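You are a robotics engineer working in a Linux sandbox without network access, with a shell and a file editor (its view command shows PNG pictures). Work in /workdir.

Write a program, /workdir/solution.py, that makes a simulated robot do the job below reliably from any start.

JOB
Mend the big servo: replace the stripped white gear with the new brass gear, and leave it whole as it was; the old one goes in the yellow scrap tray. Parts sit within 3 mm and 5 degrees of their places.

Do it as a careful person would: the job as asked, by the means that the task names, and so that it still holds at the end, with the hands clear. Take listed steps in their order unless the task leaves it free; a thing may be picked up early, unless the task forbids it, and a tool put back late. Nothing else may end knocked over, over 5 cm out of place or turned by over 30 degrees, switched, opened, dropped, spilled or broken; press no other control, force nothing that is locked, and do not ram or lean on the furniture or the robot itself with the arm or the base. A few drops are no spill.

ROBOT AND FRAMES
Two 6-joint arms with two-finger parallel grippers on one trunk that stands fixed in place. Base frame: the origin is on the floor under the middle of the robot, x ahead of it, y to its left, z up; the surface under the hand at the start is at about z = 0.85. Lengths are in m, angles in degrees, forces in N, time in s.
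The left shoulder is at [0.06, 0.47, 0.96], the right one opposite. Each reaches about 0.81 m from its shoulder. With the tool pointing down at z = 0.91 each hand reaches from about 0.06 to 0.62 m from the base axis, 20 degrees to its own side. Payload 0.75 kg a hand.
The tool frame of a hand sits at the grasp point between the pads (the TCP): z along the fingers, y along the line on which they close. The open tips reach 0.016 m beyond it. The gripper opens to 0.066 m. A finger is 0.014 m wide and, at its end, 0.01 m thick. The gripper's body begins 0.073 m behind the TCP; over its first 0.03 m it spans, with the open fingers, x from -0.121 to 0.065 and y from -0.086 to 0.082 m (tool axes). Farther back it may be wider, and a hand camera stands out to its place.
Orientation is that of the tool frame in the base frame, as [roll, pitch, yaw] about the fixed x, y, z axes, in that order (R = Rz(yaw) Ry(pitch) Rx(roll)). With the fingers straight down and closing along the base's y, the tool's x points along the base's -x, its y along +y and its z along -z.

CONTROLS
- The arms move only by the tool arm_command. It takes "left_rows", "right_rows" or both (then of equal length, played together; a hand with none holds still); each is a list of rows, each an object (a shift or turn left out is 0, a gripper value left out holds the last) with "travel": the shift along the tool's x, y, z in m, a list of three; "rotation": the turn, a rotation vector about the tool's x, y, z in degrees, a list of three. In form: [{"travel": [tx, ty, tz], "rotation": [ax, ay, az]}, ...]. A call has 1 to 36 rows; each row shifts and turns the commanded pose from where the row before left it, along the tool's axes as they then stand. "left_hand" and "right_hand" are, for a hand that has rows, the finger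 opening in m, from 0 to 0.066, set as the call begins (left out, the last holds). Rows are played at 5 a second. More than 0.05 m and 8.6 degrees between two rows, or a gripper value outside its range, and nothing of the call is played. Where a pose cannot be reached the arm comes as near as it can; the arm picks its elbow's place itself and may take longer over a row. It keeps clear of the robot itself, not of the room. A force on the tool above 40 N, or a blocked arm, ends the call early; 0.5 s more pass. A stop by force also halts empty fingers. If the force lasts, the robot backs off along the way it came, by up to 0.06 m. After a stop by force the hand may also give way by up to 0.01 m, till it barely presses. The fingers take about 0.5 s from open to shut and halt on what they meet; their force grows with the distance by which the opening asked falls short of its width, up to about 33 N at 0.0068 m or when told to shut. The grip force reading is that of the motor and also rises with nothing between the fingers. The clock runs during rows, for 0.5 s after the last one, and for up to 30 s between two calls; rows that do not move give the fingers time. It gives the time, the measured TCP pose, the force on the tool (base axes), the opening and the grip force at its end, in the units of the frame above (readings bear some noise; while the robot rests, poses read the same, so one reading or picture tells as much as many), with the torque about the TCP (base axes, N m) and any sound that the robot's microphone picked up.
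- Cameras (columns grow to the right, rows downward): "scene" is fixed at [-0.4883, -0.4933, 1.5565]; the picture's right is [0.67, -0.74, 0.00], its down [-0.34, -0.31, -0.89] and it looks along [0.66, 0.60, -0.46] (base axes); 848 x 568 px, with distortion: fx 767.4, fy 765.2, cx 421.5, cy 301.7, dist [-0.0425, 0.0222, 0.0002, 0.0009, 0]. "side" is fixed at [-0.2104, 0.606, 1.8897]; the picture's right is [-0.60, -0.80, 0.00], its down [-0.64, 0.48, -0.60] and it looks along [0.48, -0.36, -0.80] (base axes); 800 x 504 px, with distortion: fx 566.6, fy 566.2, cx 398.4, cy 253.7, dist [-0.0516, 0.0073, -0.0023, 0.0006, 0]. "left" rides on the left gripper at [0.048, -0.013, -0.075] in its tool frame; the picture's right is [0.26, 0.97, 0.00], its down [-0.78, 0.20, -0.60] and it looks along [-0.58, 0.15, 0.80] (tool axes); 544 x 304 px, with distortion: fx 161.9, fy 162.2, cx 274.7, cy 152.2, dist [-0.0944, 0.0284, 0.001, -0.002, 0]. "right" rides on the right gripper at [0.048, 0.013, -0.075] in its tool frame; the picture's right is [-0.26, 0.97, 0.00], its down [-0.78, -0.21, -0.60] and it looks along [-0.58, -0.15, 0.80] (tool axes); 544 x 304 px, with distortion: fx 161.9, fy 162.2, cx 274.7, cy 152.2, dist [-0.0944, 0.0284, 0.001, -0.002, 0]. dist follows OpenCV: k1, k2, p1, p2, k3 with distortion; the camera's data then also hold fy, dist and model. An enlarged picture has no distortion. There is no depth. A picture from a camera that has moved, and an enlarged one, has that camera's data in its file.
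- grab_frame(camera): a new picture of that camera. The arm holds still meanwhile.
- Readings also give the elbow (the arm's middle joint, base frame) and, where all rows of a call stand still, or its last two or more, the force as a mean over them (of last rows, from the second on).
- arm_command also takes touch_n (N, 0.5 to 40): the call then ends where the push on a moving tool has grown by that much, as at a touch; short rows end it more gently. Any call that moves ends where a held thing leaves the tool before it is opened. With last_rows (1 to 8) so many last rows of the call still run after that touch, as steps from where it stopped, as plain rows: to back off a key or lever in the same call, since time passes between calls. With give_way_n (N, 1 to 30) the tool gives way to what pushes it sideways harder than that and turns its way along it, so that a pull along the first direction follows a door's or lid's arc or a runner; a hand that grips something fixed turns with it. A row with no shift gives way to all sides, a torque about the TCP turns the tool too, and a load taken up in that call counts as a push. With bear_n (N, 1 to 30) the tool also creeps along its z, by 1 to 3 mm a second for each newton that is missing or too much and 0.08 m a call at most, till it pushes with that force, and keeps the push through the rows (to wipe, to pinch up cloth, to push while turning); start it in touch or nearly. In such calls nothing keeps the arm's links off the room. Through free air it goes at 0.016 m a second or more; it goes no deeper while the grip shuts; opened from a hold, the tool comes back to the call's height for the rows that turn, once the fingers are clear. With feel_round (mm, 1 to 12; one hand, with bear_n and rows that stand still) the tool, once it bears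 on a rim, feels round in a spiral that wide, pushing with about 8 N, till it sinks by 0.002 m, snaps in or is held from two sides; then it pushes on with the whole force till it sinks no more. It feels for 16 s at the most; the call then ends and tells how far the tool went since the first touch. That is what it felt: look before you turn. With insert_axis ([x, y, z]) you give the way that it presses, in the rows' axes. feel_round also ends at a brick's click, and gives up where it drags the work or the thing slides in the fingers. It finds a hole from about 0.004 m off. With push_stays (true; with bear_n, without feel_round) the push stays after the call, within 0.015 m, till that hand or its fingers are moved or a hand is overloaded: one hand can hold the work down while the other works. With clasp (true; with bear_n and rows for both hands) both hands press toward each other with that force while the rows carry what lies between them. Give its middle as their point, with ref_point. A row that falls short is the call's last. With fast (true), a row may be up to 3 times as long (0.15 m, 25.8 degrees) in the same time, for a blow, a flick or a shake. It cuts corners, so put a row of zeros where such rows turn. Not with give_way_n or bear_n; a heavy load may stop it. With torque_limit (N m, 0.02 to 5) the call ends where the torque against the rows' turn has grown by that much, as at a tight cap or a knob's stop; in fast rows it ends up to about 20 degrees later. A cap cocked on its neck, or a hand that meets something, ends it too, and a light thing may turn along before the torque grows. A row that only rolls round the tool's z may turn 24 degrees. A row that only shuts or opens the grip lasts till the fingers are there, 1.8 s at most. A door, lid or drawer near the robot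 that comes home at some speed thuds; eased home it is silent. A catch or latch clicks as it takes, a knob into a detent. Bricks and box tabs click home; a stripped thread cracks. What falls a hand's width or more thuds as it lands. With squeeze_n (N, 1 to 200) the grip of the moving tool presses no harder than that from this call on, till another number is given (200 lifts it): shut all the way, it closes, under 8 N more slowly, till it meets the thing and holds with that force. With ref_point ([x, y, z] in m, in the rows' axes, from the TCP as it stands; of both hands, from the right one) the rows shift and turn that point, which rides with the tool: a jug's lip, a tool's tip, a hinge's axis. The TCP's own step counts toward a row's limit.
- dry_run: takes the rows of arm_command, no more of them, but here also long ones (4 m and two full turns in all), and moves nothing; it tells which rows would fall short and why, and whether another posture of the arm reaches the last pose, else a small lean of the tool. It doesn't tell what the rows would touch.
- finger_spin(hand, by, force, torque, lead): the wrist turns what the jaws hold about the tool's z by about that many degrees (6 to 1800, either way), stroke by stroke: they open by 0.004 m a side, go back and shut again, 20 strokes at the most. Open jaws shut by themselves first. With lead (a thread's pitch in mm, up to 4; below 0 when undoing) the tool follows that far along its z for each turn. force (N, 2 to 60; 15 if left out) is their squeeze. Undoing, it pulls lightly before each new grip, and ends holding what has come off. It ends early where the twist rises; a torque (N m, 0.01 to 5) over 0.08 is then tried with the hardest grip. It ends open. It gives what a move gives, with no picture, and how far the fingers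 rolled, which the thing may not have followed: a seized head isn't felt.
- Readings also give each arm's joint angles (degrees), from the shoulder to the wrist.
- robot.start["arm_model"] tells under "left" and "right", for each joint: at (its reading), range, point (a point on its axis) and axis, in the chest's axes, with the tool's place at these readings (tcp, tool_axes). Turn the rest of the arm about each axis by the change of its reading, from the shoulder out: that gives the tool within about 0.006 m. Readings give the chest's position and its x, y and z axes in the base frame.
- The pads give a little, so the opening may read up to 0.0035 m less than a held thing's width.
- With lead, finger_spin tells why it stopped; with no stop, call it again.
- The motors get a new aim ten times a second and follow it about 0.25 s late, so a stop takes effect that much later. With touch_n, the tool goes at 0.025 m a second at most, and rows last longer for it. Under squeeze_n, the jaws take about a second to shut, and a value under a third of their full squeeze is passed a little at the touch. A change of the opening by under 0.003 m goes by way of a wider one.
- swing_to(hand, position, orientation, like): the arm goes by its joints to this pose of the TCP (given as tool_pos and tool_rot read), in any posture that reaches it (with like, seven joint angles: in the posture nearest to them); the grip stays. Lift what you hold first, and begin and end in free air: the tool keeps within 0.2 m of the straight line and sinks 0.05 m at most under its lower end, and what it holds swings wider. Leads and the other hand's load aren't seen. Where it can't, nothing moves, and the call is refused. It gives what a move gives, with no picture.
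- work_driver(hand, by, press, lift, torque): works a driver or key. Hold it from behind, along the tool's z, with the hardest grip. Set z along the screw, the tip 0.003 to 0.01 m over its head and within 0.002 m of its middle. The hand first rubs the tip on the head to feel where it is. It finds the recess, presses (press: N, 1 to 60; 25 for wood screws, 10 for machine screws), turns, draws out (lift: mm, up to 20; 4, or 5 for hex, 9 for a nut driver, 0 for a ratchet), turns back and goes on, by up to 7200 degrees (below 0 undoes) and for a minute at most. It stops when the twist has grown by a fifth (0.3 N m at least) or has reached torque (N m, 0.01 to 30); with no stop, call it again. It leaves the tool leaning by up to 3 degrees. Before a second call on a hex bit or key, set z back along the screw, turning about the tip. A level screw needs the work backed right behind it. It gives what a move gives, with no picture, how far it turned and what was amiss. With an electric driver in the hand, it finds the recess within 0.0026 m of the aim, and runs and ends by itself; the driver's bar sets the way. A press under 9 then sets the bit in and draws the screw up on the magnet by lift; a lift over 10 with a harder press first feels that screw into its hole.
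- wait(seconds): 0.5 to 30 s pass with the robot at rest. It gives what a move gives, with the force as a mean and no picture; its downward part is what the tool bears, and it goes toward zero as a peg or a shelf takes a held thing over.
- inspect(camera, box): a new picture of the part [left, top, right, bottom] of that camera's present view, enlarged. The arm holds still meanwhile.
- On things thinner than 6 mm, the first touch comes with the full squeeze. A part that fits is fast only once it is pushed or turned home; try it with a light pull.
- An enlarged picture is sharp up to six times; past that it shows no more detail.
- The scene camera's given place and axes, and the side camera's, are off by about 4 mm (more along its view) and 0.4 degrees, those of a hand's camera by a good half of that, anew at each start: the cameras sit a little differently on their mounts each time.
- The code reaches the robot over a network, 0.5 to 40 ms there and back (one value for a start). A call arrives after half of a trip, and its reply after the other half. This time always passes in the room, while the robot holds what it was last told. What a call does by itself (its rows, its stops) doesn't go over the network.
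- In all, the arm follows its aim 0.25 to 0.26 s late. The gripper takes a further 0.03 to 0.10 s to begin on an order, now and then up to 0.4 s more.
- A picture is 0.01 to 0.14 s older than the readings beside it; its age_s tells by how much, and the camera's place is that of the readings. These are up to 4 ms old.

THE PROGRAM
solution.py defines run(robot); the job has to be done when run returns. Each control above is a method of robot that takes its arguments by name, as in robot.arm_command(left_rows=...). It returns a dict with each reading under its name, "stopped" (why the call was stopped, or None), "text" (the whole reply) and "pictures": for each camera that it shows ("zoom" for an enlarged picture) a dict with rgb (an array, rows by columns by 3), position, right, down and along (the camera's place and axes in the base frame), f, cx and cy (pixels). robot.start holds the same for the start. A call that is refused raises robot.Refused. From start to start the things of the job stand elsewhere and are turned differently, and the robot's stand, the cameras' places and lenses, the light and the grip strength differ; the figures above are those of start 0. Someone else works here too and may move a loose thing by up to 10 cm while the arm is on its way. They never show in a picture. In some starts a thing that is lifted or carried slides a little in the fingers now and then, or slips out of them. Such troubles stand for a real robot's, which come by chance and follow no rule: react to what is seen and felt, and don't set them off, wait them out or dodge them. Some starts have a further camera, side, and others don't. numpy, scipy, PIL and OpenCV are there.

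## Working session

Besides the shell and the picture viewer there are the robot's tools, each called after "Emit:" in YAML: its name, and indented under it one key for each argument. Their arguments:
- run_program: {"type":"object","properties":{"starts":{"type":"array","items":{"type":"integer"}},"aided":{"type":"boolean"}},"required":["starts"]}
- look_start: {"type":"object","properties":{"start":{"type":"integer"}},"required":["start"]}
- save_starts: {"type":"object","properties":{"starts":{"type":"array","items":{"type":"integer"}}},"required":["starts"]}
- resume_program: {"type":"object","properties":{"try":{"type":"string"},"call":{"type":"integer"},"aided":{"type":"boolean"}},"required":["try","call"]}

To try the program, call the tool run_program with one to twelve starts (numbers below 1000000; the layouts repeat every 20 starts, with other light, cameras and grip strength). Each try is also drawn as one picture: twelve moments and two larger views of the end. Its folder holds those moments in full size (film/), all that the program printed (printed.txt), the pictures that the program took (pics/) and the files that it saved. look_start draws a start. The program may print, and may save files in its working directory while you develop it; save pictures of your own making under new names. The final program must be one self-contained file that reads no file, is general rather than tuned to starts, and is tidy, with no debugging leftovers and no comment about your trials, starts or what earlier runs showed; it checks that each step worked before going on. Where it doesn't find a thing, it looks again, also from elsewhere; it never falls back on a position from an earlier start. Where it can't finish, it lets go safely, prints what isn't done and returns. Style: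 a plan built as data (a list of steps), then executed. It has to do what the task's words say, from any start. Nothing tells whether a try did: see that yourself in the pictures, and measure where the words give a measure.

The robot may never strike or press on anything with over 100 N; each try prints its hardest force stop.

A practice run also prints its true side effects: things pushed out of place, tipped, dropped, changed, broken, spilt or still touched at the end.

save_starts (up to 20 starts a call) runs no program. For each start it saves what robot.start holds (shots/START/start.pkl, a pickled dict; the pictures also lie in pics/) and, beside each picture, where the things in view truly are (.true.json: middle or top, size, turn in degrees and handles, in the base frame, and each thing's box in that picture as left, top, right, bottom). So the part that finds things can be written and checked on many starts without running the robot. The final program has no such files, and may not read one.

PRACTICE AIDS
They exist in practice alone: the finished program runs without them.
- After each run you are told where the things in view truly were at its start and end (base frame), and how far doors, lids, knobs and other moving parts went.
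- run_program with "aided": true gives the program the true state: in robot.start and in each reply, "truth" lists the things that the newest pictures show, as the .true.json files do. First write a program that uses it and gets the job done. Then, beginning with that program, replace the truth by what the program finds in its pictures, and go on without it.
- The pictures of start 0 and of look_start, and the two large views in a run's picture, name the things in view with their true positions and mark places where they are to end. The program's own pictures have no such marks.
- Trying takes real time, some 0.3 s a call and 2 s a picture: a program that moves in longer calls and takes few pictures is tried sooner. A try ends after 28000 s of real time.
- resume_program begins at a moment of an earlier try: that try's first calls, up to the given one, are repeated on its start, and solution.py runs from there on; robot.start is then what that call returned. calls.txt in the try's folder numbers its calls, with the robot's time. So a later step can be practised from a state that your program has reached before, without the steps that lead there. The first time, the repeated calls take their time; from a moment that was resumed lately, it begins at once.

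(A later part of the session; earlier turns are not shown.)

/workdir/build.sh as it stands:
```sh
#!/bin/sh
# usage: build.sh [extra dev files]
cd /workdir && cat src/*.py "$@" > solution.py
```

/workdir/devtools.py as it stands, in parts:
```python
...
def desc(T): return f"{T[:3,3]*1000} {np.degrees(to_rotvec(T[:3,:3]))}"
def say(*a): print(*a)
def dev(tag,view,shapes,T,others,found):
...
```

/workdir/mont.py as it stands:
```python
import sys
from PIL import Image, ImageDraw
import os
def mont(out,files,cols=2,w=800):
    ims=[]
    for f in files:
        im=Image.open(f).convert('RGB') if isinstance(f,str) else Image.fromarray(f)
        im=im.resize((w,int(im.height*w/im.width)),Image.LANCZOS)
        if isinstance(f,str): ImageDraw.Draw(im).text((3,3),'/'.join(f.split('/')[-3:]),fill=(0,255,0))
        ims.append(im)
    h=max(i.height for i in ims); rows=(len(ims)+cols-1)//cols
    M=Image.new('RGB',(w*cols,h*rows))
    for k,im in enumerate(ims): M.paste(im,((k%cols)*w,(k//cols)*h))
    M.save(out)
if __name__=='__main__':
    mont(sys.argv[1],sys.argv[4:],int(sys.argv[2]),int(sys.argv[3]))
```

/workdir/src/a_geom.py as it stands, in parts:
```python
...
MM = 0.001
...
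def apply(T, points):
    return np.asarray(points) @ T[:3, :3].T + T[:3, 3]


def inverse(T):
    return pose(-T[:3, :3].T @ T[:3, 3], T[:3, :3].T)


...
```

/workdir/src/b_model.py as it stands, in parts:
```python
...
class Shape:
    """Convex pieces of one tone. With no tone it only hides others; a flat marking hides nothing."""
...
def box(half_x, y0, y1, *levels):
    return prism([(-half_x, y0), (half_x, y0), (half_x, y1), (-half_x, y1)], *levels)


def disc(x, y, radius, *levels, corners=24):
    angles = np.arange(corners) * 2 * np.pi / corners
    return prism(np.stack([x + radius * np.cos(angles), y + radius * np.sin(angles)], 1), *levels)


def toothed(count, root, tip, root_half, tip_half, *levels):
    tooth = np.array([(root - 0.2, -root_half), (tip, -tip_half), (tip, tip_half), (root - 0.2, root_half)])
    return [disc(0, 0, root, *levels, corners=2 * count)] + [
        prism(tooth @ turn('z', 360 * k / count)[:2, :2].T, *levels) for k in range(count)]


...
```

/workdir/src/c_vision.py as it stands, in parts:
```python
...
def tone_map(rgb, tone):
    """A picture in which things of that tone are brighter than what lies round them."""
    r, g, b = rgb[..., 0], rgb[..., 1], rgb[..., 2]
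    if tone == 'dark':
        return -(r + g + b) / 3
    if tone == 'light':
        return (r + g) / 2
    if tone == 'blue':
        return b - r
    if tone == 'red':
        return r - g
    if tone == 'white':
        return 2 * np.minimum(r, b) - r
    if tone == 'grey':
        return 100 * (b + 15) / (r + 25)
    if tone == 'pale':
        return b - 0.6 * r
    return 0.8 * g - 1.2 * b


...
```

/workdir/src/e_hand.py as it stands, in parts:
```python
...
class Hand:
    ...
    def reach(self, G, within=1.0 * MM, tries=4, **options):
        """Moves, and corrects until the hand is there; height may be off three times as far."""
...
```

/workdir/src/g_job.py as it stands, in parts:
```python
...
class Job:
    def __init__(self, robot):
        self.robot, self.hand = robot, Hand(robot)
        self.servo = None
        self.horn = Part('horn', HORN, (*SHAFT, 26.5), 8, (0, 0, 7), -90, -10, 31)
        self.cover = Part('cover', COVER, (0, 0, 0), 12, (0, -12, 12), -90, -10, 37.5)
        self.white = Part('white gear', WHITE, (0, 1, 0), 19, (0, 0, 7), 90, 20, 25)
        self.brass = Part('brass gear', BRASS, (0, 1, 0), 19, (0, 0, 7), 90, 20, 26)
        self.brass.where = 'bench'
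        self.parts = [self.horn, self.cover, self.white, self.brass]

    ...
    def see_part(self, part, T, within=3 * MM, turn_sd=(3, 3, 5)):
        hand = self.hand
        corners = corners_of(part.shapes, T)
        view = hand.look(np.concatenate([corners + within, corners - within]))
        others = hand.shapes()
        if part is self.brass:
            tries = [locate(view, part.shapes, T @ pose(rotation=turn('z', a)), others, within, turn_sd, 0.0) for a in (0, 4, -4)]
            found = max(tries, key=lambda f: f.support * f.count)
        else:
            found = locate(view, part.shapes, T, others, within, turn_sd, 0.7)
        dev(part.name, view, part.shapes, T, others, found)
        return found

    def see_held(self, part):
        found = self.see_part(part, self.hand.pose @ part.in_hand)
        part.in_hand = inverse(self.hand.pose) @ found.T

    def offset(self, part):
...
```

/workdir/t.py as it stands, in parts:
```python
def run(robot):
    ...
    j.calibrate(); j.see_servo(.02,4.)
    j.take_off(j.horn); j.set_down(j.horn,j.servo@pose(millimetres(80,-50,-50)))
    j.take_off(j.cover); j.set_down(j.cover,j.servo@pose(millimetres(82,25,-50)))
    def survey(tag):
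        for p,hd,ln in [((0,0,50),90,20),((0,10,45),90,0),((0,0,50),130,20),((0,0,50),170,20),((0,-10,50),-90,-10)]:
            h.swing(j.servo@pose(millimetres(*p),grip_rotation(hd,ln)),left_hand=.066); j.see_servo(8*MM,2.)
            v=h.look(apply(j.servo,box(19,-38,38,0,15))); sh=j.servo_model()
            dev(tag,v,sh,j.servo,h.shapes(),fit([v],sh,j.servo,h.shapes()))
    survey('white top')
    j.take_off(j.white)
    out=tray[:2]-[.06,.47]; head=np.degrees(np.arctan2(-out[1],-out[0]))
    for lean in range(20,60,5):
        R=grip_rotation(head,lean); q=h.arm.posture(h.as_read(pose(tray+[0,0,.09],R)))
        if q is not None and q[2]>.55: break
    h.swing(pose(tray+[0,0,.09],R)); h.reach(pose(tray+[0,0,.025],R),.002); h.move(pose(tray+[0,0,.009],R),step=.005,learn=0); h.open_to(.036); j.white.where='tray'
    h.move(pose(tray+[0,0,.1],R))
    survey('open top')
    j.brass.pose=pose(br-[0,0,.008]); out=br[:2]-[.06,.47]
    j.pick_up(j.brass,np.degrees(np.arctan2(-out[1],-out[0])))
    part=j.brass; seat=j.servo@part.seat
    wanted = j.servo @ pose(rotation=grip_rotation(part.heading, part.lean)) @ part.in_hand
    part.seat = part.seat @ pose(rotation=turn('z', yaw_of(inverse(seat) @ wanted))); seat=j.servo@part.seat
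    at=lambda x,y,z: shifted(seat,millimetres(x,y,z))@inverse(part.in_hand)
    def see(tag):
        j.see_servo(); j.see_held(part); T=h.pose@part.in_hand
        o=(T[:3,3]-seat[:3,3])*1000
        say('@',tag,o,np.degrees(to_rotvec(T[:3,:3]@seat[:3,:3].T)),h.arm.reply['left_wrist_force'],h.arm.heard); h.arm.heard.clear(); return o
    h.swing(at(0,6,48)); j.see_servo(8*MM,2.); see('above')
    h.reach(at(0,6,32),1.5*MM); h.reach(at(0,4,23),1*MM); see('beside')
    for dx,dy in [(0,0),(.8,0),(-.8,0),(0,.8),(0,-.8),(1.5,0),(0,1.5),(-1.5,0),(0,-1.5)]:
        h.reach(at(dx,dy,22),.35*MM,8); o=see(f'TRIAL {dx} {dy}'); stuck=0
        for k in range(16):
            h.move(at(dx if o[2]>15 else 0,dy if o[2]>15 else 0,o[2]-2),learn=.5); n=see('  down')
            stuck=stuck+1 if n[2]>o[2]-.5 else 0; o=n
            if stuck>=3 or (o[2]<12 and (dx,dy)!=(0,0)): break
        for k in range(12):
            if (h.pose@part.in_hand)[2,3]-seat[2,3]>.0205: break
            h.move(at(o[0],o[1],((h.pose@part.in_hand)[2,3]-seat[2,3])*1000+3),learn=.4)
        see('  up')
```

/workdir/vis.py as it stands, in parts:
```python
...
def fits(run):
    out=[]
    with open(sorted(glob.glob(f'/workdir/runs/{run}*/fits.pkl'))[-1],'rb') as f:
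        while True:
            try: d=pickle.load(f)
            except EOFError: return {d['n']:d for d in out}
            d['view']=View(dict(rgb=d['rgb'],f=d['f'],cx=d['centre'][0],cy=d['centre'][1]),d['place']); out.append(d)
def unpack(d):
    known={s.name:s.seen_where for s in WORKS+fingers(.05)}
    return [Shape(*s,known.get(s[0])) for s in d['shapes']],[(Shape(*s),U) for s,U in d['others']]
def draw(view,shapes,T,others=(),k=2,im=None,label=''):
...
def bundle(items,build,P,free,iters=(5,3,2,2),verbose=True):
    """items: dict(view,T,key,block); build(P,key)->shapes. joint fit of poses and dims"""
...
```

View /workdir/v/a.png

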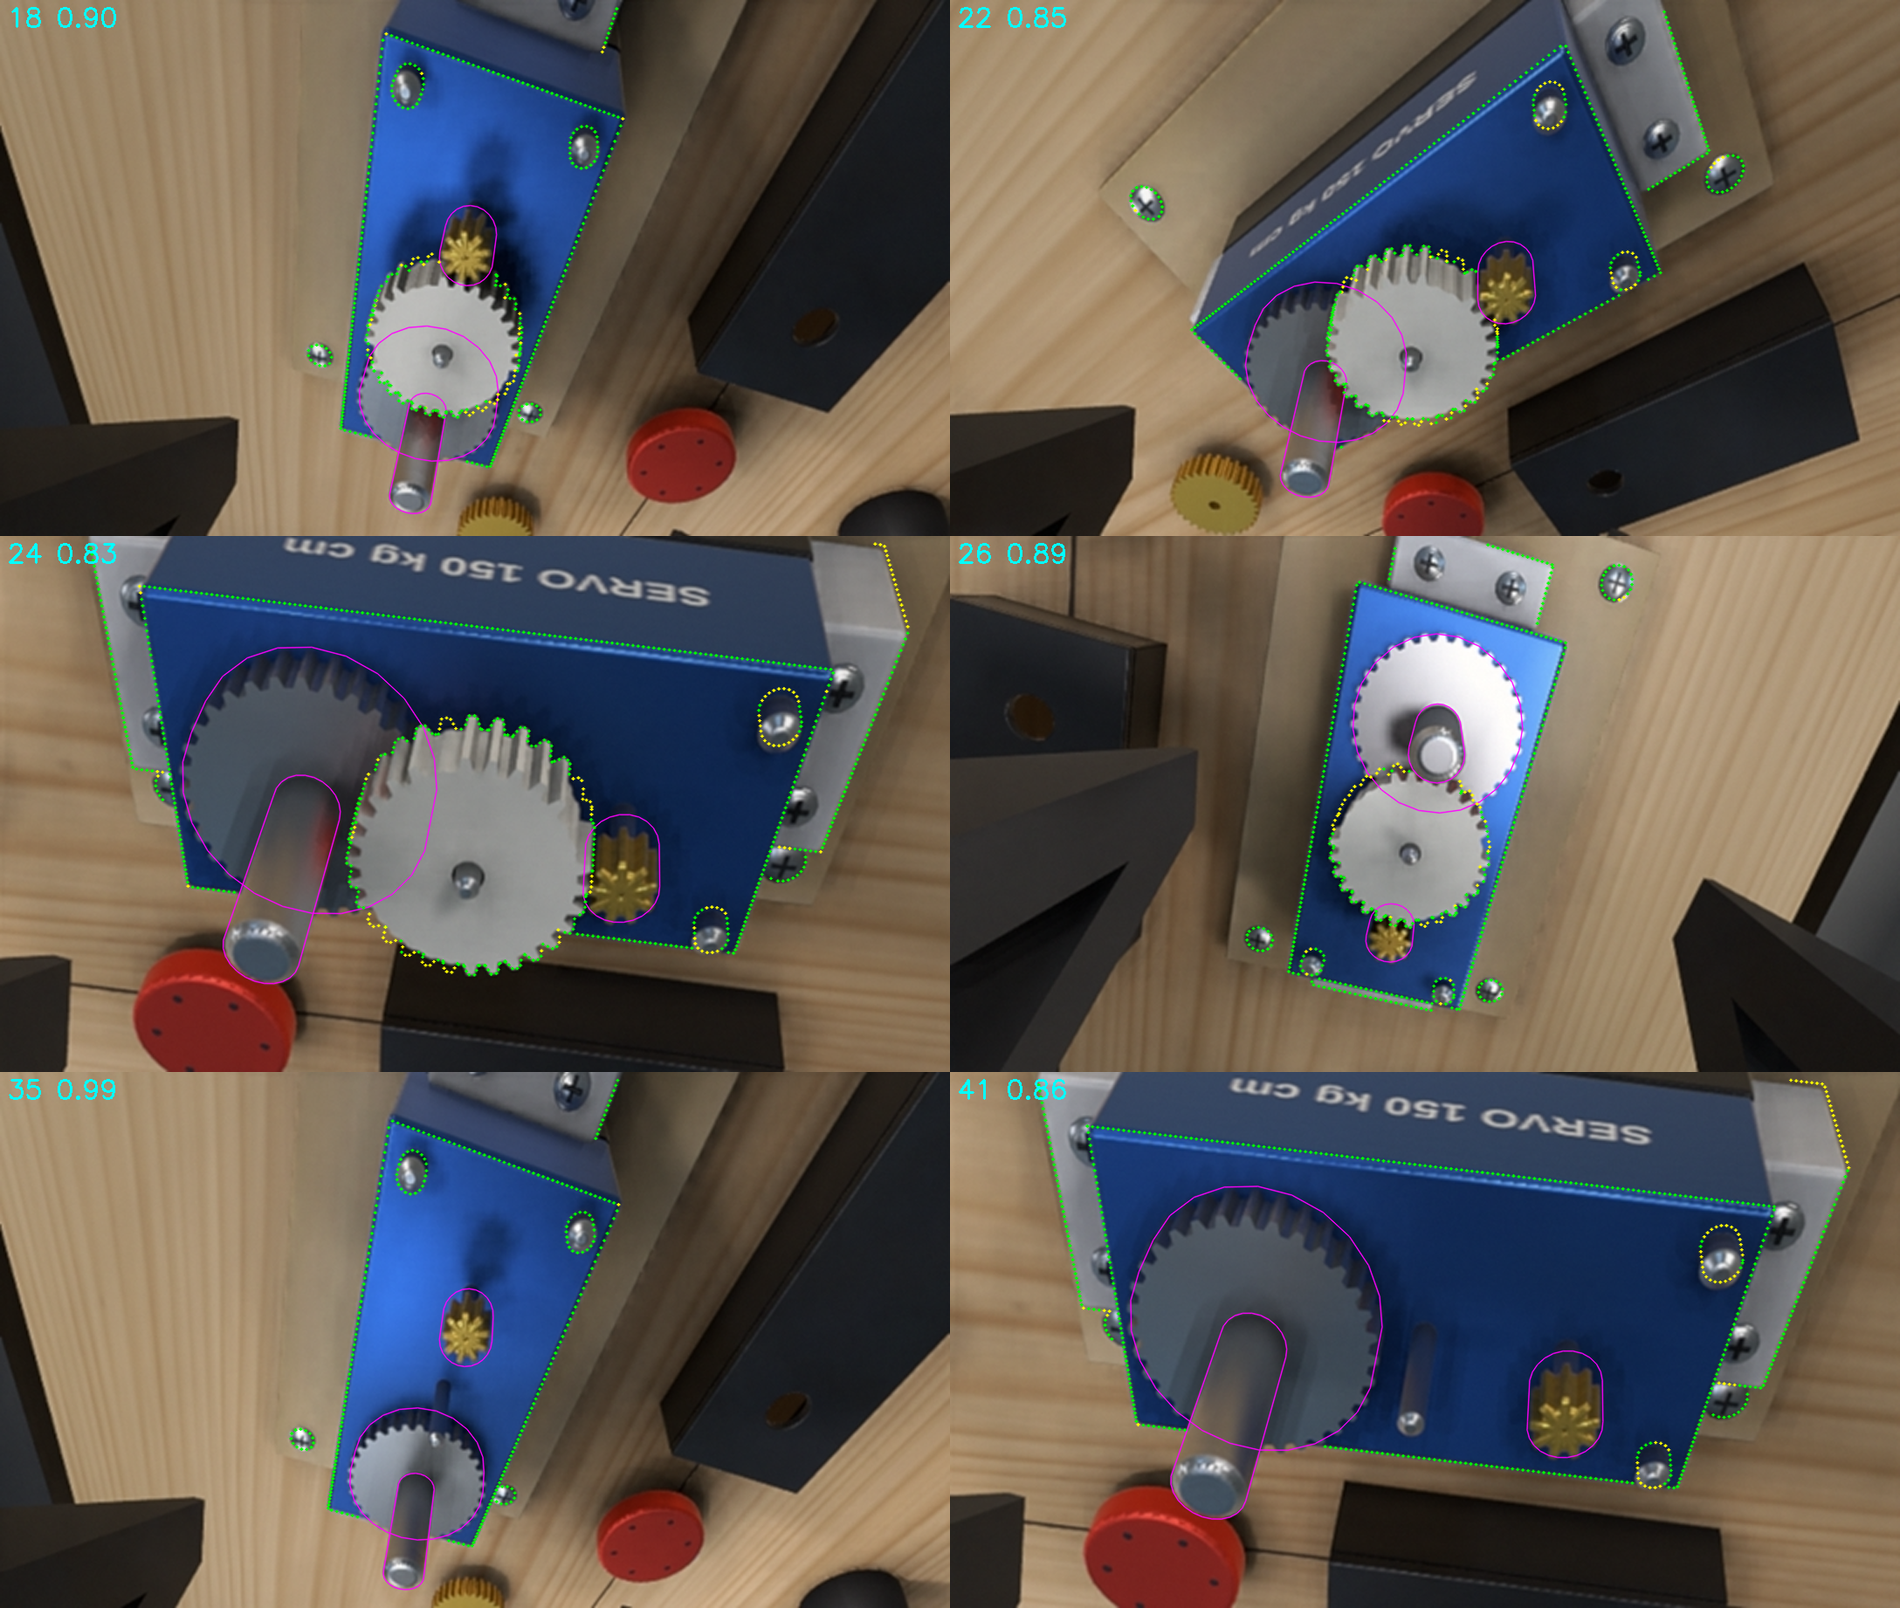

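```bash
cd /workdir && cat > cal2.py <<'E'
from vis import *
items=[]
for run,ns in (('017',[24,25,26,28,30]),('018',[44,45,46,49,51,53,55])):
    F=fits(run)
    for n in ns:
        d=F[n]; eye=d['place'][:3,3]; T=d['T'].copy(); c=apply(T,[0,0,.012]); T[:3,3]+=(c-eye)*(13.2/12.55-1)
        items.append(dict(view=d['view'],T=T,key='b',block=unpack(d)[1],n=n))
def build(P,key):
    return [Shape('wheel',toothed(30,13.21-P['d'],13.21+P['d'],P['rh'],P['th'],P['z0'],16),'brass'),Shape('bore',[disc(0,0,P['bore'],16)],'dark')]
P=dict(d=.75,rh=.93,th=.4,z0=8.3,bore=1.9)
P=bundle(items,build,P,list(P),iters=(5,4,3,3,2,2,2))
ims=[draw(it['view'],build(P,it['key']),it['T'],it['block'],label=f"{it['n']} {it['fit'].support:.2f}") for it in items if it['n'] in (24,26,30,51)]
items=[]
for run,ns in (('017',[7,9,78,79,80,82,84]),('018',[7,9])):
    F=fits(run)
    for n in ns:
        d=F[n]; items.append(dict(view=d['view'],T=d['T'],key='b',block=unpack(d)[1],n=n))
def build(P,key):
    return ([Shape('horn',[np.concatenate([disc(0,0,16,P['z0']+P['b0'],16-P['b'],corners=48),disc(0,0,16-P['b0'],P['z0'],corners=48),disc(0,0,16-P['b'],16,corners=48)])],'red')]
        +[Shape('hole',[disc(P['hr']*np.sin(a),P['hr']*np.cos(a),P['r'],16.01,corners=12)],'dark') for a in np.arange(6)*np.pi/3])
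P=dict(z0=8,b0=.3,b=1,hr=12,r=.9)
P=bundle(items,build,P,list(P),iters=(9,7,5,4,3,3,2,2,2))
ims+=[draw(it['view'],build(P,it['key']),it['T'],it['block'],label=f"{it['n']} {it['fit'].support:.2f}") for it in items[:4]]
mont('v/a.png',ims,2,900)
E
time python cal2.py
```

```text
5 [ 0.89  0.46] {'d': 0.72, 'rh': 0.9, 'th': 0.38, 'z0': 8.0, 'bore': 1.87}
4 [ 0.95  0.32] {'d': 0.71, 'rh': 0.88, 'th': 0.38, 'z0': 7.97, 'bore': 1.88}
3 [ 0.95  0.31] {'d': 0.72, 'rh': 0.88, 'th': 0.39, 'z0': 7.97, 'bore': 1.88}
3 [ 0.95  0.31] {'d': 0.72, 'rh': 0.88, 'th': 0.39, 'z0': 7.96, 'bore': 1.88}
2 [ 0.95  0.31] {'d': 0.72, 'rh': 0.88, 'th': 0.39, 'z0': 7.96, 'bore': 1.88}
2 [ 0.95  0.31] {'d': 0.72, 'rh': 0.88, 'th': 0.39, 'z0': 7.96, 'bore': 1.88}
2 [ 0.95  0.31] {'d': 0.72, 'rh': 0.88, 'th': 0.39, 'z0': 7.96, 'bore': 1.88}
9 [ 0.70  0.40] {'z0': 7.56, 'b0': -0.14, 'b': 0.73, 'hr': 11.3, 'r': 0.65}
7 [ 0.79  0.42] {'z0': 7.38, 'b0': -0.04, 'b': 0.74, 'hr': 11.09, 'r': 0.95}
5 [ 0.95  0.33] {'z0': 7.5, 'b0': -0.03, 'b': 0.7, 'hr': 11.07, 'r': 0.98}
4 [ 0.96  0.29] {'z0': 7.57, 'b0': -0.03, 'b': 0.68, 'hr': 11.06, 'r': 0.98}
3 [ 0.96  0.29] {'z0': 7.63, 'b0': -0.02, 'b': 0.67, 'hr': 11.06, 'r': 0.98}
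3 [ 0.96  0.29] {'z0': 7.64, 'b0': -0.02, 'b': 0.67, 'hr': 11.06, 'r': 0.98}
2 [ 0.95  0.28] {'z0': 7.69, 'b0': -0.02, 'b': 0.66, 'hr': 11.06, 'r': 0.97}
2 [ 0.95  0.28] {'z0': 7.71, 'b0': -0.02, 'b': 0.66, 'hr': 11.06, 'r': 0.97}
2 [ 0.95  0.28] {'z0': 7.72, 'b0': -0.03, 'b': 0.66, 'hr': 11.06, 'r': 0.97}
real	0m11.267s
user	0m10.364s
sys	0m1.060s
```

View /workdir/v/a.png

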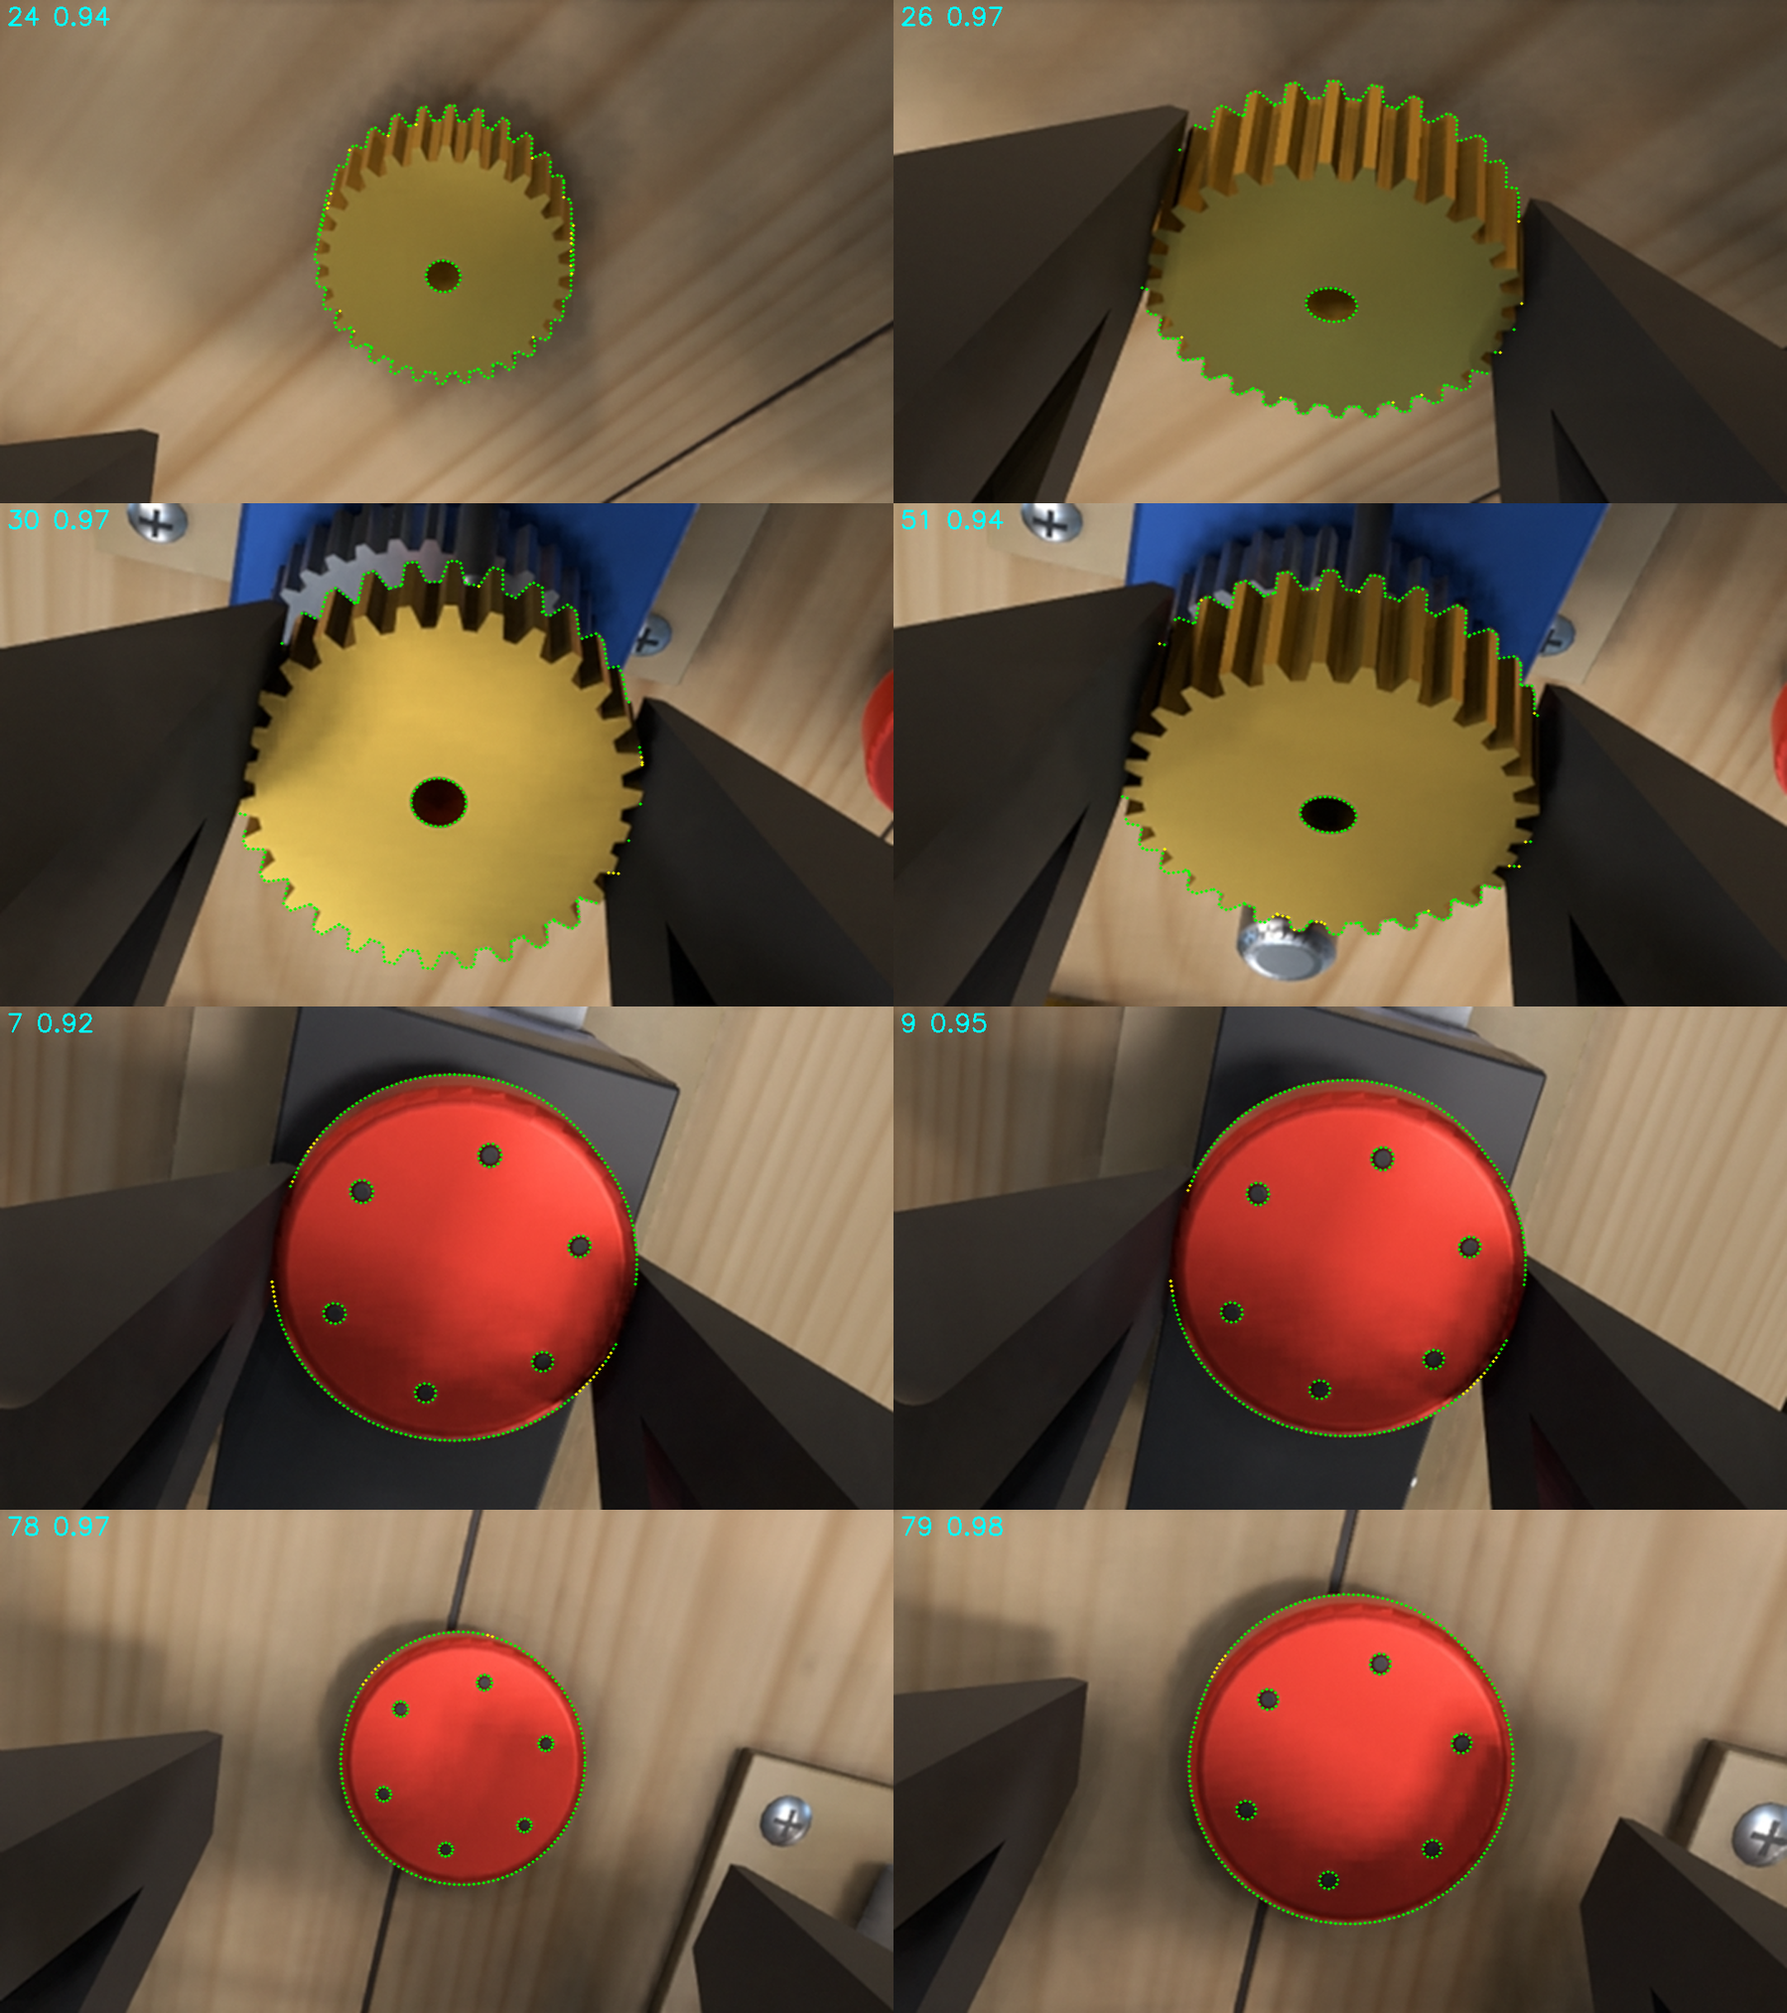

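```bash
cd /workdir && cat > src/b_parts.py <<'E'
# The servo's frame has its origin amid the top of the blue case, with the output shaft toward -y.
# A loose part's frame has its origin amid its underside.

BENCH = -50 * MM
SHAFT = (0, -19)
PIN = (0, 1.1)

MOUNT = ([Shape('block', [box(14.9, 38 * end, 50 * end, -20.2, -44)], 'pale', seen_where=lambda p: abs(p[:, 1]) > 39 * MM)
          for end in (1, -1)]
         + [Shape('screw', [disc(32.25 * side, 52.2 * end, 3.4, -43.6)], 'grey') for side in (1, -1) for end in (1, -1)]
         + [Shape('case', [box(19, -38, 38, -0.1, -44)])])
WORKS = ([Shape('top', [box(18.6, -37.6, 37.6, 0)], 'blue'),
          Shape('pinion', [disc(0, 18.5, 4.3, 8, 16)]),
          Shape('output gear', [disc(*SHAFT, 14.7, 0.5, 7.5)])]
         + [Shape('dowel', [disc(14 * side, 33.1, 2.1, 0, 4.2)], 'not blue', 0.5) for side in (1, -1)])
OUTPUT_SHAFT = [Shape('shaft', [disc(*SHAFT, 4, 7.5, 34)])]

COVER = [Shape('cover', [box(19, -38, 38, 0, 24)], 'dark')]
HORN = ([Shape('horn', [np.concatenate([disc(0, 0, 16, 7.8, 15.3, corners=48), disc(0, 0, 15.3, 16, corners=48)])], 'red'),
         Shape('hub', [disc(0, 0, 8, 0, 8)])]
        + [Shape('hole', [disc(11.05 * np.sin(a), 11.05 * np.cos(a), 0.97, 16.01, corners=12)], 'dark')
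           for a in np.arange(6) * np.pi / 3])
TEETH = toothed(30, 12.49, 13.93, 0.88, 0.39, 7.96, 16)
BRASS = [Shape('wheel', TEETH, 'brass'), Shape('bore', [disc(0, 0, 1.88, 16)], 'dark'),
         Shape('small wheel', [disc(0, 0, 6, 0, 8)])]
WHITE = [Shape('wheel', TEETH, 'white'), Shape('small wheel', [disc(0, 0, 6, 0, 8)])]


E
python - <<'E'
import re
p='/workdir/src/c_vision.py'; s=open(p).read()
s=s.replace("""    if tone == 'light':
        return (r + g) / 2
""","").replace("""    if tone == 'red':""","""    if tone == 'not blue':
        return r - b
    if tone == 'red':""")
open(p,'w').write(s)
p='/workdir/src/g_job.py'; s=open(p).read()
s=s.replace("WHITE, (0, 1, 0), 19","WHITE, (*PIN, 0.7), 19").replace("BRASS, (0, 1, 0), 19","BRASS, (*PIN, 0.7), 19").replace("if part is self.brass:\n            tries","if part in (self.brass, self.white):\n            tries")
open(p,'w').write(s)
p='/workdir/t.py'; s=open(p).read()
s=s.replace("    survey('white top')\n","").replace("    survey('open top')\n","").replace("h.reach(at(dx,dy,22)","h.reach(at(dx,dy,21.5)").replace("if stuck>=3 or","if j.last<.6: return\n            if stuck>=3 or")
open(p,'w').write(s)
p='/workdir/src/g_job.py'; s=open(p).read()
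s=s.replace("        part.in_hand = inverse(self.hand.pose) @ found.T\n","        part.in_hand = inverse(self.hand.pose) @ found.T; self.last = found.support\n")
open(p,'w').write(s)
E
sed -i 's/^def say(\*a): print(\*a)/def say(*a): print(*a,file=_log,flush=True)/; s/^_n=\[0\]/_n=[0]; _log=open("log.txt","a")/; s/^    print(f.    #/    say(f'"'"'    #/' devtools.py; cat devtools.py; ./build.sh devtools.py t.py
```

```text
import pickle as _pickle
np.set_printoptions(precision=2,suppress=True,linewidth=200,sign=' ',floatmode='fixed')
_n=[0]; _log=open("log.txt","a")
def desc(T): return f"{T[:3,3]*1000} {np.degrees(to_rotvec(T[:3,:3]))}"
def say(*a): print(*a,file=_log,flush=True)
def dev(tag,view,shapes,T,others,found):
    _n[0]+=1
    pack=lambda s:(s.name,s.pieces,s.tone,s.weight)
    with open('fits.pkl','ab') as f:
        _pickle.dump(dict(n=_n[0],tag=tag,rgb=view.rgb.astype(np.uint8),f=view.f,centre=view.centre,place=view.place,shapes=[pack(s) for s in shapes],prior=T,others=[(pack(s),U) for s,U in others],T=found.T,support=found.support,count=found.count,shares=found.shares),f)
    say(f'    #{_n[0]} {tag} {found.support:.2f} n{found.count} e{found.error:.2f} d',desc(inverse(T)@found.T))
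```

Emit:
run_program:
  starts: [1]
  aided: true

```text
start 1: the program ran to its end; ended at 365 s after 436 calls; force stops 0; side effects: gear new is still touched; picture: runs/019_start1/film.png
truly, at the start (base frame, m): new brass gear middle [0.341, -0.022, 0.858], turned -106.0 degrees; black gear cover middle [0.305, 0.08, 0.912], turned -90.0 degrees; red servo horn middle [0.305, 0.061, 0.934], turned -90.0 degrees; scrap tray top [0.295, -0.15, 0.854], turned -90.0 degrees; yellow scrap tray middle [0.295, -0.15, 0.862], turned -90.0 degrees; aa battery middle [0.37, -0.34, 0.857], turned -77.0 degrees; big servo leaflet middle [0.335, 0.462, 0.983], turned -89.0 degrees; camera tripod middle [0.705, 0.062, 1.115], turned -39.0 degrees; wire cutters handle middle [0.552, 0.084, 0.856], turned to -0.0 degrees (shut 0.0, open 22.0); wire cutters middle [0.553, 0.052, 0.855], turned -21.0 degrees; tripod pan head middle [0.665, 0.094, 1.398], turned to -0.0 degrees (shut -180.0, open 180.0)
truly, at the end (base frame, m): new brass gear middle [0.305, 0.079, 0.93], turned -135.0 degrees; black gear cover middle [0.389, 0.102, 0.862], turned -91.0 degrees; red servo horn middle [0.386, 0.03, 0.858], turned -90.0 degrees; stripped white gear middle [0.292, -0.154, 0.862], turned -69.0 degrees; scrap tray top [0.295, -0.15, 0.854], turned -90.0 degrees; yellow scrap tray middle [0.295, -0.15, 0.862], turned -90.0 degrees; wire cutters middle [0.553, 0.052, 0.855], turned -21.0 degrees; wire cutters handle middle [0.552, 0.084, 0.856], turned to -0.0 degrees (shut 0.0, open 22.0); aa battery middle [0.37, -0.34, 0.857], turned -77.0 degrees; big servo leaflet middle [0.335, 0.462, 0.983], turned -89.0 degrees; camera tripod middle [0.705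, 0.062, 1.115], turned -39.0 degrees; servo connector middle [0.741, 0.111, 0.852], turned 9.0 degrees
truly, parts that move: wire cutters handle turns from 0 (shut) to 22 (open) degrees: -0 at the start, -0 to -0 on the way, -0 at the end; tripod pan head turns from -180 (shut) to 180 (open) degrees: -0 at the start, -0 to -0 on the way, -0 at the end
```

```bash
cd /workdir && f=$(ls -d runs/019*)/log.txt; grep -v "#" $f | grep -v pull | cut -c1-150 | head -120; grep "#" $f | awk '{print $2,$3,$4}' | tr '\n' ';' | cut -c1-1800
```

```text
gripped horn 0.0305 [ 0.82  0.04 -0.13] [-0.04  0.35  0.23]
  seated offset [-0.10 -0.46 -0.03] [ 0.68 -0.38 -0.06]
  lifted offset [-0.64  0.67 13.02] [ 0.95 -0.16  0.27]
set down [ 1.70 -0.51  0.91] [-0.15  0.02  0.18]
gripped cover 0.0374 [ 2.02  0.16 -0.69] [ 0.11  0.57 -0.17]
  seated offset [-0.11  0.56  0.11] [-0.87 -0.31  0.06]
  lifted offset [-0.77  1.55 17.73] [-1.28 -0.49  0.14]
set down [ 1.88 -2.06  1.27] [-0.36 -0.48 -0.31]
gripped white gear 0.0247 [-0.26  0.38  0.50] [ 0.00  0.07 -0.10]
  seated offset [ 0.37 -0.01 -0.13] [-0.25 -0.03 -6.22]
  lifted offset [  0.68   0.15  23.03] [-0.14 -0.22 -5.96]
  seen brass gear [  37.74 -100.82  -51.88] [-0.11 -0.00  1.91]
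  seen brass gear [  37.61 -100.34  -51.41] [-0.07 -0.21  2.11]
picked brass gear 0.0256 [ 2.17  0.36  6.70] [ -84.32 -139.28   14.96]
  in hand [ 1.66  0.08  6.65] [ -84.74 -138.66   13.79]
@ above [  0.58   4.84  52.00] [-0.70 -0.22  0.31] [11.7, -15.0, 2.0] []
@ beside [  0.14   2.55  24.31] [-0.27 -0.20 -0.35] [1.7, -2.1, 6.7] []
@ TRIAL 0 0 [-0.97  0.70 19.96] [ 0.28  0.26  0.08] [-4.7, 5.4, -5.1] []
@   down [ 0.38 -0.28 18.53] [-0.51  0.06  0.16] [2.4, -2.8, 3.1] []
@   down [-0.31  0.69 17.38] [ 0.02 -0.10 -0.19] [-3.5, 5.3, 3.3] []
@   down [-0.13  0.34 15.03] [ 0.16 -0.02 -0.12] [-4.2, 6.9, 1.8] []
@   down [ 0.05 -0.59 13.64] [-0.01  0.00  0.07] [1.3, -1.6, 6.5] []
@   down [ 0.11 -0.48 11.97] [ 0.09  0.15  0.19] [0.0, 0.1, 6.4] []
@   down [ 0.47 -0.31  9.07] [-0.06  0.06  0.19] [3.4, -3.5, 6.6] []
@   down [ 0.51 -0.34  7.61] [-0.15 -0.05  0.25] [2.2, -2.7, 7.4] []
@   down [ 0.19  0.10  6.39] [-0.08 -0.04 -0.12] [2.2, -3.3, 7.5] []
@   down [ 0.31 -0.06  5.20] [-0.08 -0.11 -0.12] [2.2, -3.1, 7.1] []
@   down [ 0.31 -0.11  3.97] [-0.02 -0.15 -0.08] [3.2, -2.5, 6.6] []
@   down [ 0.38 -0.41  1.93] [-0.20 -0.12 -0.15] [1.7, -3.0, 7.8] []
@   down [-0.31 -0.16 -0.36] [-0.14  0.38 -0.20] [-1.0, 0.5, 5.2] []
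@   down [ 0.06 -0.51 -0.50] [ 0.11 -0.15  0.69] [7.8, -5.6, 13.1] []
@   down [ 0.22 -0.47 -0.41] [-0.08 -0.12  0.27] [-1.7, 0.4, 7.9] []
@   down [ 0.24 -0.47 -0.43] [-0.09 -0.12  0.38] [5.1, -4.2, 13.6] []
@   up [  0.49   0.05  13.84] [ 0.19 -0.24  0.70] [-0.5, 1.7, -10.9] []
@ TRIAL 0.8 0 [  0.74   0.27  21.04] [-0.01 -0.11 -0.19] [-1.4, 1.7, -10.1] []
@   down [ 3.02 -2.84 22.94] [-0.56 -0.32  0.20] [-0.9, 0.2, 0.6] []
@   down [  0.73   0.51  20.11] [-0.13 -0.06 -0.03] [8.8, -10.8, -0.5] []
@   down [-0.74  1.07 19.05] [ 0.22 -0.09 -0.01] [-1.6, 2.4, 0.7] []
@   down [-0.12  1.20 18.92] [ 0.00  0.12 -0.13] [-6.5, 5.9, 1.4] []
@   down [  0.42   0.71  17.44] [ 0.02  0.11 -0.07] [-3.6, 6.2, 2.0] []
@   down [ 0.50 -0.22 17.08] [-0.10  0.11 -0.15] [-3.6, 6.2, 3.9] []
@   down [  0.36   0.06  17.06] [ 2.75  0.48  1.40] [-1.7, 1.6, 6.5] []
@   down [  0.45   0.22  10.29] [ 3.55  0.11  3.09] [10.8, -14.7, -1.1] []
@   up [-0.09  1.01 21.55] [ 0.24 -0.30  0.35] [-1.1, 0.5, -10.2] []
@ TRIAL -0.8 0 [-0.75 -0.30 21.82] [ 0.15 -0.19  0.07] [-3.8, 2.6, 2.7] []
@   down [-1.70 -0.02 18.83] [-0.19  0.18 -0.14] [1.7, -2.6, 6.9] []
@   down [-0.52 -0.01 17.31] [-0.26  0.05  0.02] [0.8, -0.8, 6.2] []
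@   down [-0.34  0.33 15.11] [-0.06  0.19  0.03] [3.7, -2.1, 7.2] []
@   down [-0.20  0.45 12.91] [ 0.07 -0.44 -0.04] [4.6, -2.6, 6.4] []
@   down [-0.20  0.29  9.69] [ 0.00  0.20 -0.07] [-2.5, 1.8, 2.4] []
@   up [-1.00  1.47 22.62] [-0.09 -0.47  0.22] [-0.6, 1.4, -10.3] []
@ TRIAL 0 0.8 [  0.64   0.35  20.90] [-0.25  0.03  0.26] [3.8, -2.0, -3.9] []
@   down [ 1.62 -0.31 21.39] [-0.30 -0.24  0.33] [2.5, -2.1, 4.6] []
@   down [-0.18  0.63 20.31] [-0.05 -0.11 -0.34] [1.2, -1.1, 2.9] []
@   down [-0.26  0.63 18.97] [-0.09 -0.16 -0.06] [2.1, -1.5, 5.8] []
@   down [-0.19  0.64 18.10] [-0.13 -0.16 -0.01] [1.9, -2.2, 6.3] []
@   down [  0.03   0.46  16.49] [-0.04 -0.17  0.17] [1.3, -1.6, 6.6] []
@   down [-0.18  0.31 14.15] [-0.03  0.19  0.11] [0.4, -2.7, 5.4] []
@   down [-0.14  0.39 11.84] [-0.21  0.07 -0.26] [2.9, -3.0, 7.6] []
@   up [-0.19  1.23 22.36] [ 0.10 -0.25  0.36] [-0.6, -0.7, -9.8] []
@ TRIAL 0 -0.8 [ 0.04 -0.56 20.50] [ 0.29  0.24  0.09] [-7.8, 9.1, -1.3] []
@   down [  0.10   0.16  17.38] [ 0.21  0.09  0.19] [3.8, -2.9, 6.7] []
@   down [-0.01 -0.13 14.71] [ 0.18 -0.01 -0.00] [-0.2, 1.4, 3.5] []
@   down [-0.26 -0.41 13.41] [-0.01  0.19 -0.18] [2.8, -2.8, 7.1] []
@   down [-0.46  0.12 10.96] [-0.12  0.12 -0.12] [3.0, -2.3, 5.9] []
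@   up [-1.34  0.95 21.83] [ 0.37  0.19  0.24] [-0.3, 1.5, -10.6] []
@ TRIAL 1.5 0 [  1.60   0.17  21.26] [ 0.03  0.11  0.01] [-1.3, -1.1, 3.4] []
@   down [  2.00   0.13  20.38] [-0.05  0.12  0.11] [2.5, -1.6, 6.5] []
@   down [ 2.13 -0.50 18.83] [-0.13  0.09  0.14] [3.1, -1.5, 8.9] []
@   down [ 2.20 -0.75 18.81] [-0.16 -0.10  0.22] [8.0, -6.6, 12.3] []
@   down [ 2.37 -1.15 18.78] [-0.24 -0.21  0.18] [6.0, -4.3, 13.1] []
@   down [ 2.31 -1.36 18.84] [-0.34 -0.27 -0.10] [6.4, -5.8, 11.2] []
@   up [ 1.97 -0.74 20.52] [ 0.35  0.07  0.02] [-6.4, 6.4, -7.0] []
@ TRIAL 0 1.5 [-0.20  1.52 20.88] [-0.08 -0.08 -0.02] [12.1, -12.1, -0.6] []
@   down [  0.04   2.06  19.68] [-0.18 -0.15  0.12] [5.6, -5.6, 4.8] []
@   down [  0.13   2.31  19.27] [-0.02 -0.09  0.13] [-8.9, 10.3, -2.4] []
@   down [  0.34   2.03  19.52] [-0.05 -0.25  0.21] [-3.6, 5.1, 0.4] []
@   down [-0.14  0.56 20.01] [-0.50 -0.09  0.19] [-1.7, 1.8, 3.3] []
@   up [-1.12  1.41 22.03] [ 0.06  0.16 -0.33] [-10.8, 11.9, -3.9] []
@ TRIAL -1.5 0 [-1.33 -0.04 21.24] [-0.07 -0.12 -0.05] [6.0, -7.9, 0.4] []
@   down [-1.49  1.03 19.28] [ 0.08  0.04  0.19] [-0.2, -1.8, 2.6] []
@   down [-1.56  0.96 19.03] [ 0.02  0.16  0.32] [1.5, -0.3, 5.6] []
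@   down [-1.51  0.73 18.30] [-0.00  0.10  0.05] [-3.4, 6.6, 4.5] []
@   down [-0.83  0.15 17.48] [-0.14  0.01  0.04] [-2.0, 6.0, 4.4] []
@   down [-0.47 -0.07 15.78] [-0.08  0.05  0.09] [4.1, -1.9, 6.2] []
@   down [-0.40 -0.27 13.50] [-0.08 -0.08  0.08] [5.3, -0.7, 6.4] []
@   down [-0.46 -0.06 11.40] [ 0.03 -0.10 -0.24] [2.3, -2.1, 6.4] []
@   up [-2.02 -0.08 21.97] [-0.01  0.21 -0.07] [-2.3, 1.4, -11.1] []
@ TRIAL 0 -1.5 [ 0.19 -1.48 21.61] [ 0.06 -0.03 -0.08] [-10.8, 11.8, -3.7] []
@   down [ 1.21 -1.92 21.04] [-0.03 -0.13  0.19] [2.1, -1.9, 6.0] []
@   down [ 0.72 -1.17 18.91] [-0.01 -0.17  0.27] [2.8, -2.6, 6.0] []
@   down [ 0.55 -1.46 18.21] [-0.25 -0.22 -0.15] [0.0, 1.1, 7.1] []
@   down [ 0.46 -1.22 18.01] [-0.20  0.01  0.11] [2.9, 2.7, 9.9] []
@   down [ 0.31 -1.04 17.70] [-0.06  0.02  0.14] [-1.1, 4.8, 11.7] []
@   down [ 0.19 -0.80 17.50] [ 0.38  0.05  0.29] [0.4, 5.0, 11.5] []
@   up [-0.19 -1.78 21.18] [ 0.12  0.02  0.19] [2.8, -4.9, -6.9] []
fingers 0.95 n156;servo 0.99 n350;servo 0.91 n358;servo 0.96 n374;servo 0.95 n378;servo 0.96 n225;horn 0.93 n258;servo 0.88 n194;horn 0.94 n260;servo 0.99 n297;servo 0.90 n274;servo 0.91 n281;servo 1.00 n84;cover 0.92 n188;servo 0.98 n117;cover 0.94 n197;servo 0.98 n266;servo 0.94 n250;servo 0.92 n229;servo 0.92 n207;white gear 0.58;servo 0.94 n233;white gear 0.59;brass gear 0.94;brass gear 0.91;brass gear 0.96;servo 0.96 n266;servo 0.95 n263;brass gear 0.95;servo 0.96 n239;brass gear 0.96;servo 0.96 n234;brass gear 0.92;servo 0.94 n229;brass gear 0.90;servo 0.95 n229;brass gear 0.91;servo 0.95 n228;brass gear 0.91;servo 0.95 n226;brass gear 0.91;servo 0.95 n222;brass gear 0.90;servo 0.94 n219;brass gear 0.92;servo 0.94 n215;brass gear 0.92;servo 0.92 n205;brass gear 0.85;servo 0.92 n206;brass gear 0.83;servo 0.94 n212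;brass gear 0.79;servo 0.93 n205;brass gear 0.74;servo 0.92 n206;brass gear 0.73;servo 0.91 n201;brass gear 0.67;servo 0.91 n202;brass gear 0.70;servo 0.92 n205;brass gear 0.72;servo 0.95 n227;brass gear 0.91;servo 0.94 n233;brass gear 0.93;servo 0.96 n230;brass gear 0.94;servo 0.94 n232;brass gear 0.91;servo 0.97 n236;brass gear 0.90;servo 0.95 n231;brass gear 0.89;servo 0.95 n228;brass gear 0.88;servo 0.93 n227;brass gear 0.88;servo 0.93 n225;brass gear 0.88;servo 0.94 n212;brass gear 0.87;servo 0.98 n220;brass gear 0.91;servo 0.97 n222;brass gear 0.90;servo 0.97 n219;brass gear 0.84;servo 0.96 n214;brass gear 0.81;servo 0.96 n208;brass gear 0.86;servo 0.96 n203;brass gear 0.86;servo 0.91 n194;brass gear 0.83;servo 0.98 n221;brass gear 0.91;servo 0.97 n219;brass gear 0.91;servo 0.95 n215;brass gear 0.89;servo 0.98 n218;brass gear 0.87;servo 0.97 n215;brass gear 0.85;servo 0.96 n213;brass gear 0.83;servo 0.96 n212;brass gear 0.82;servo 0.96 n207;brass gea
```

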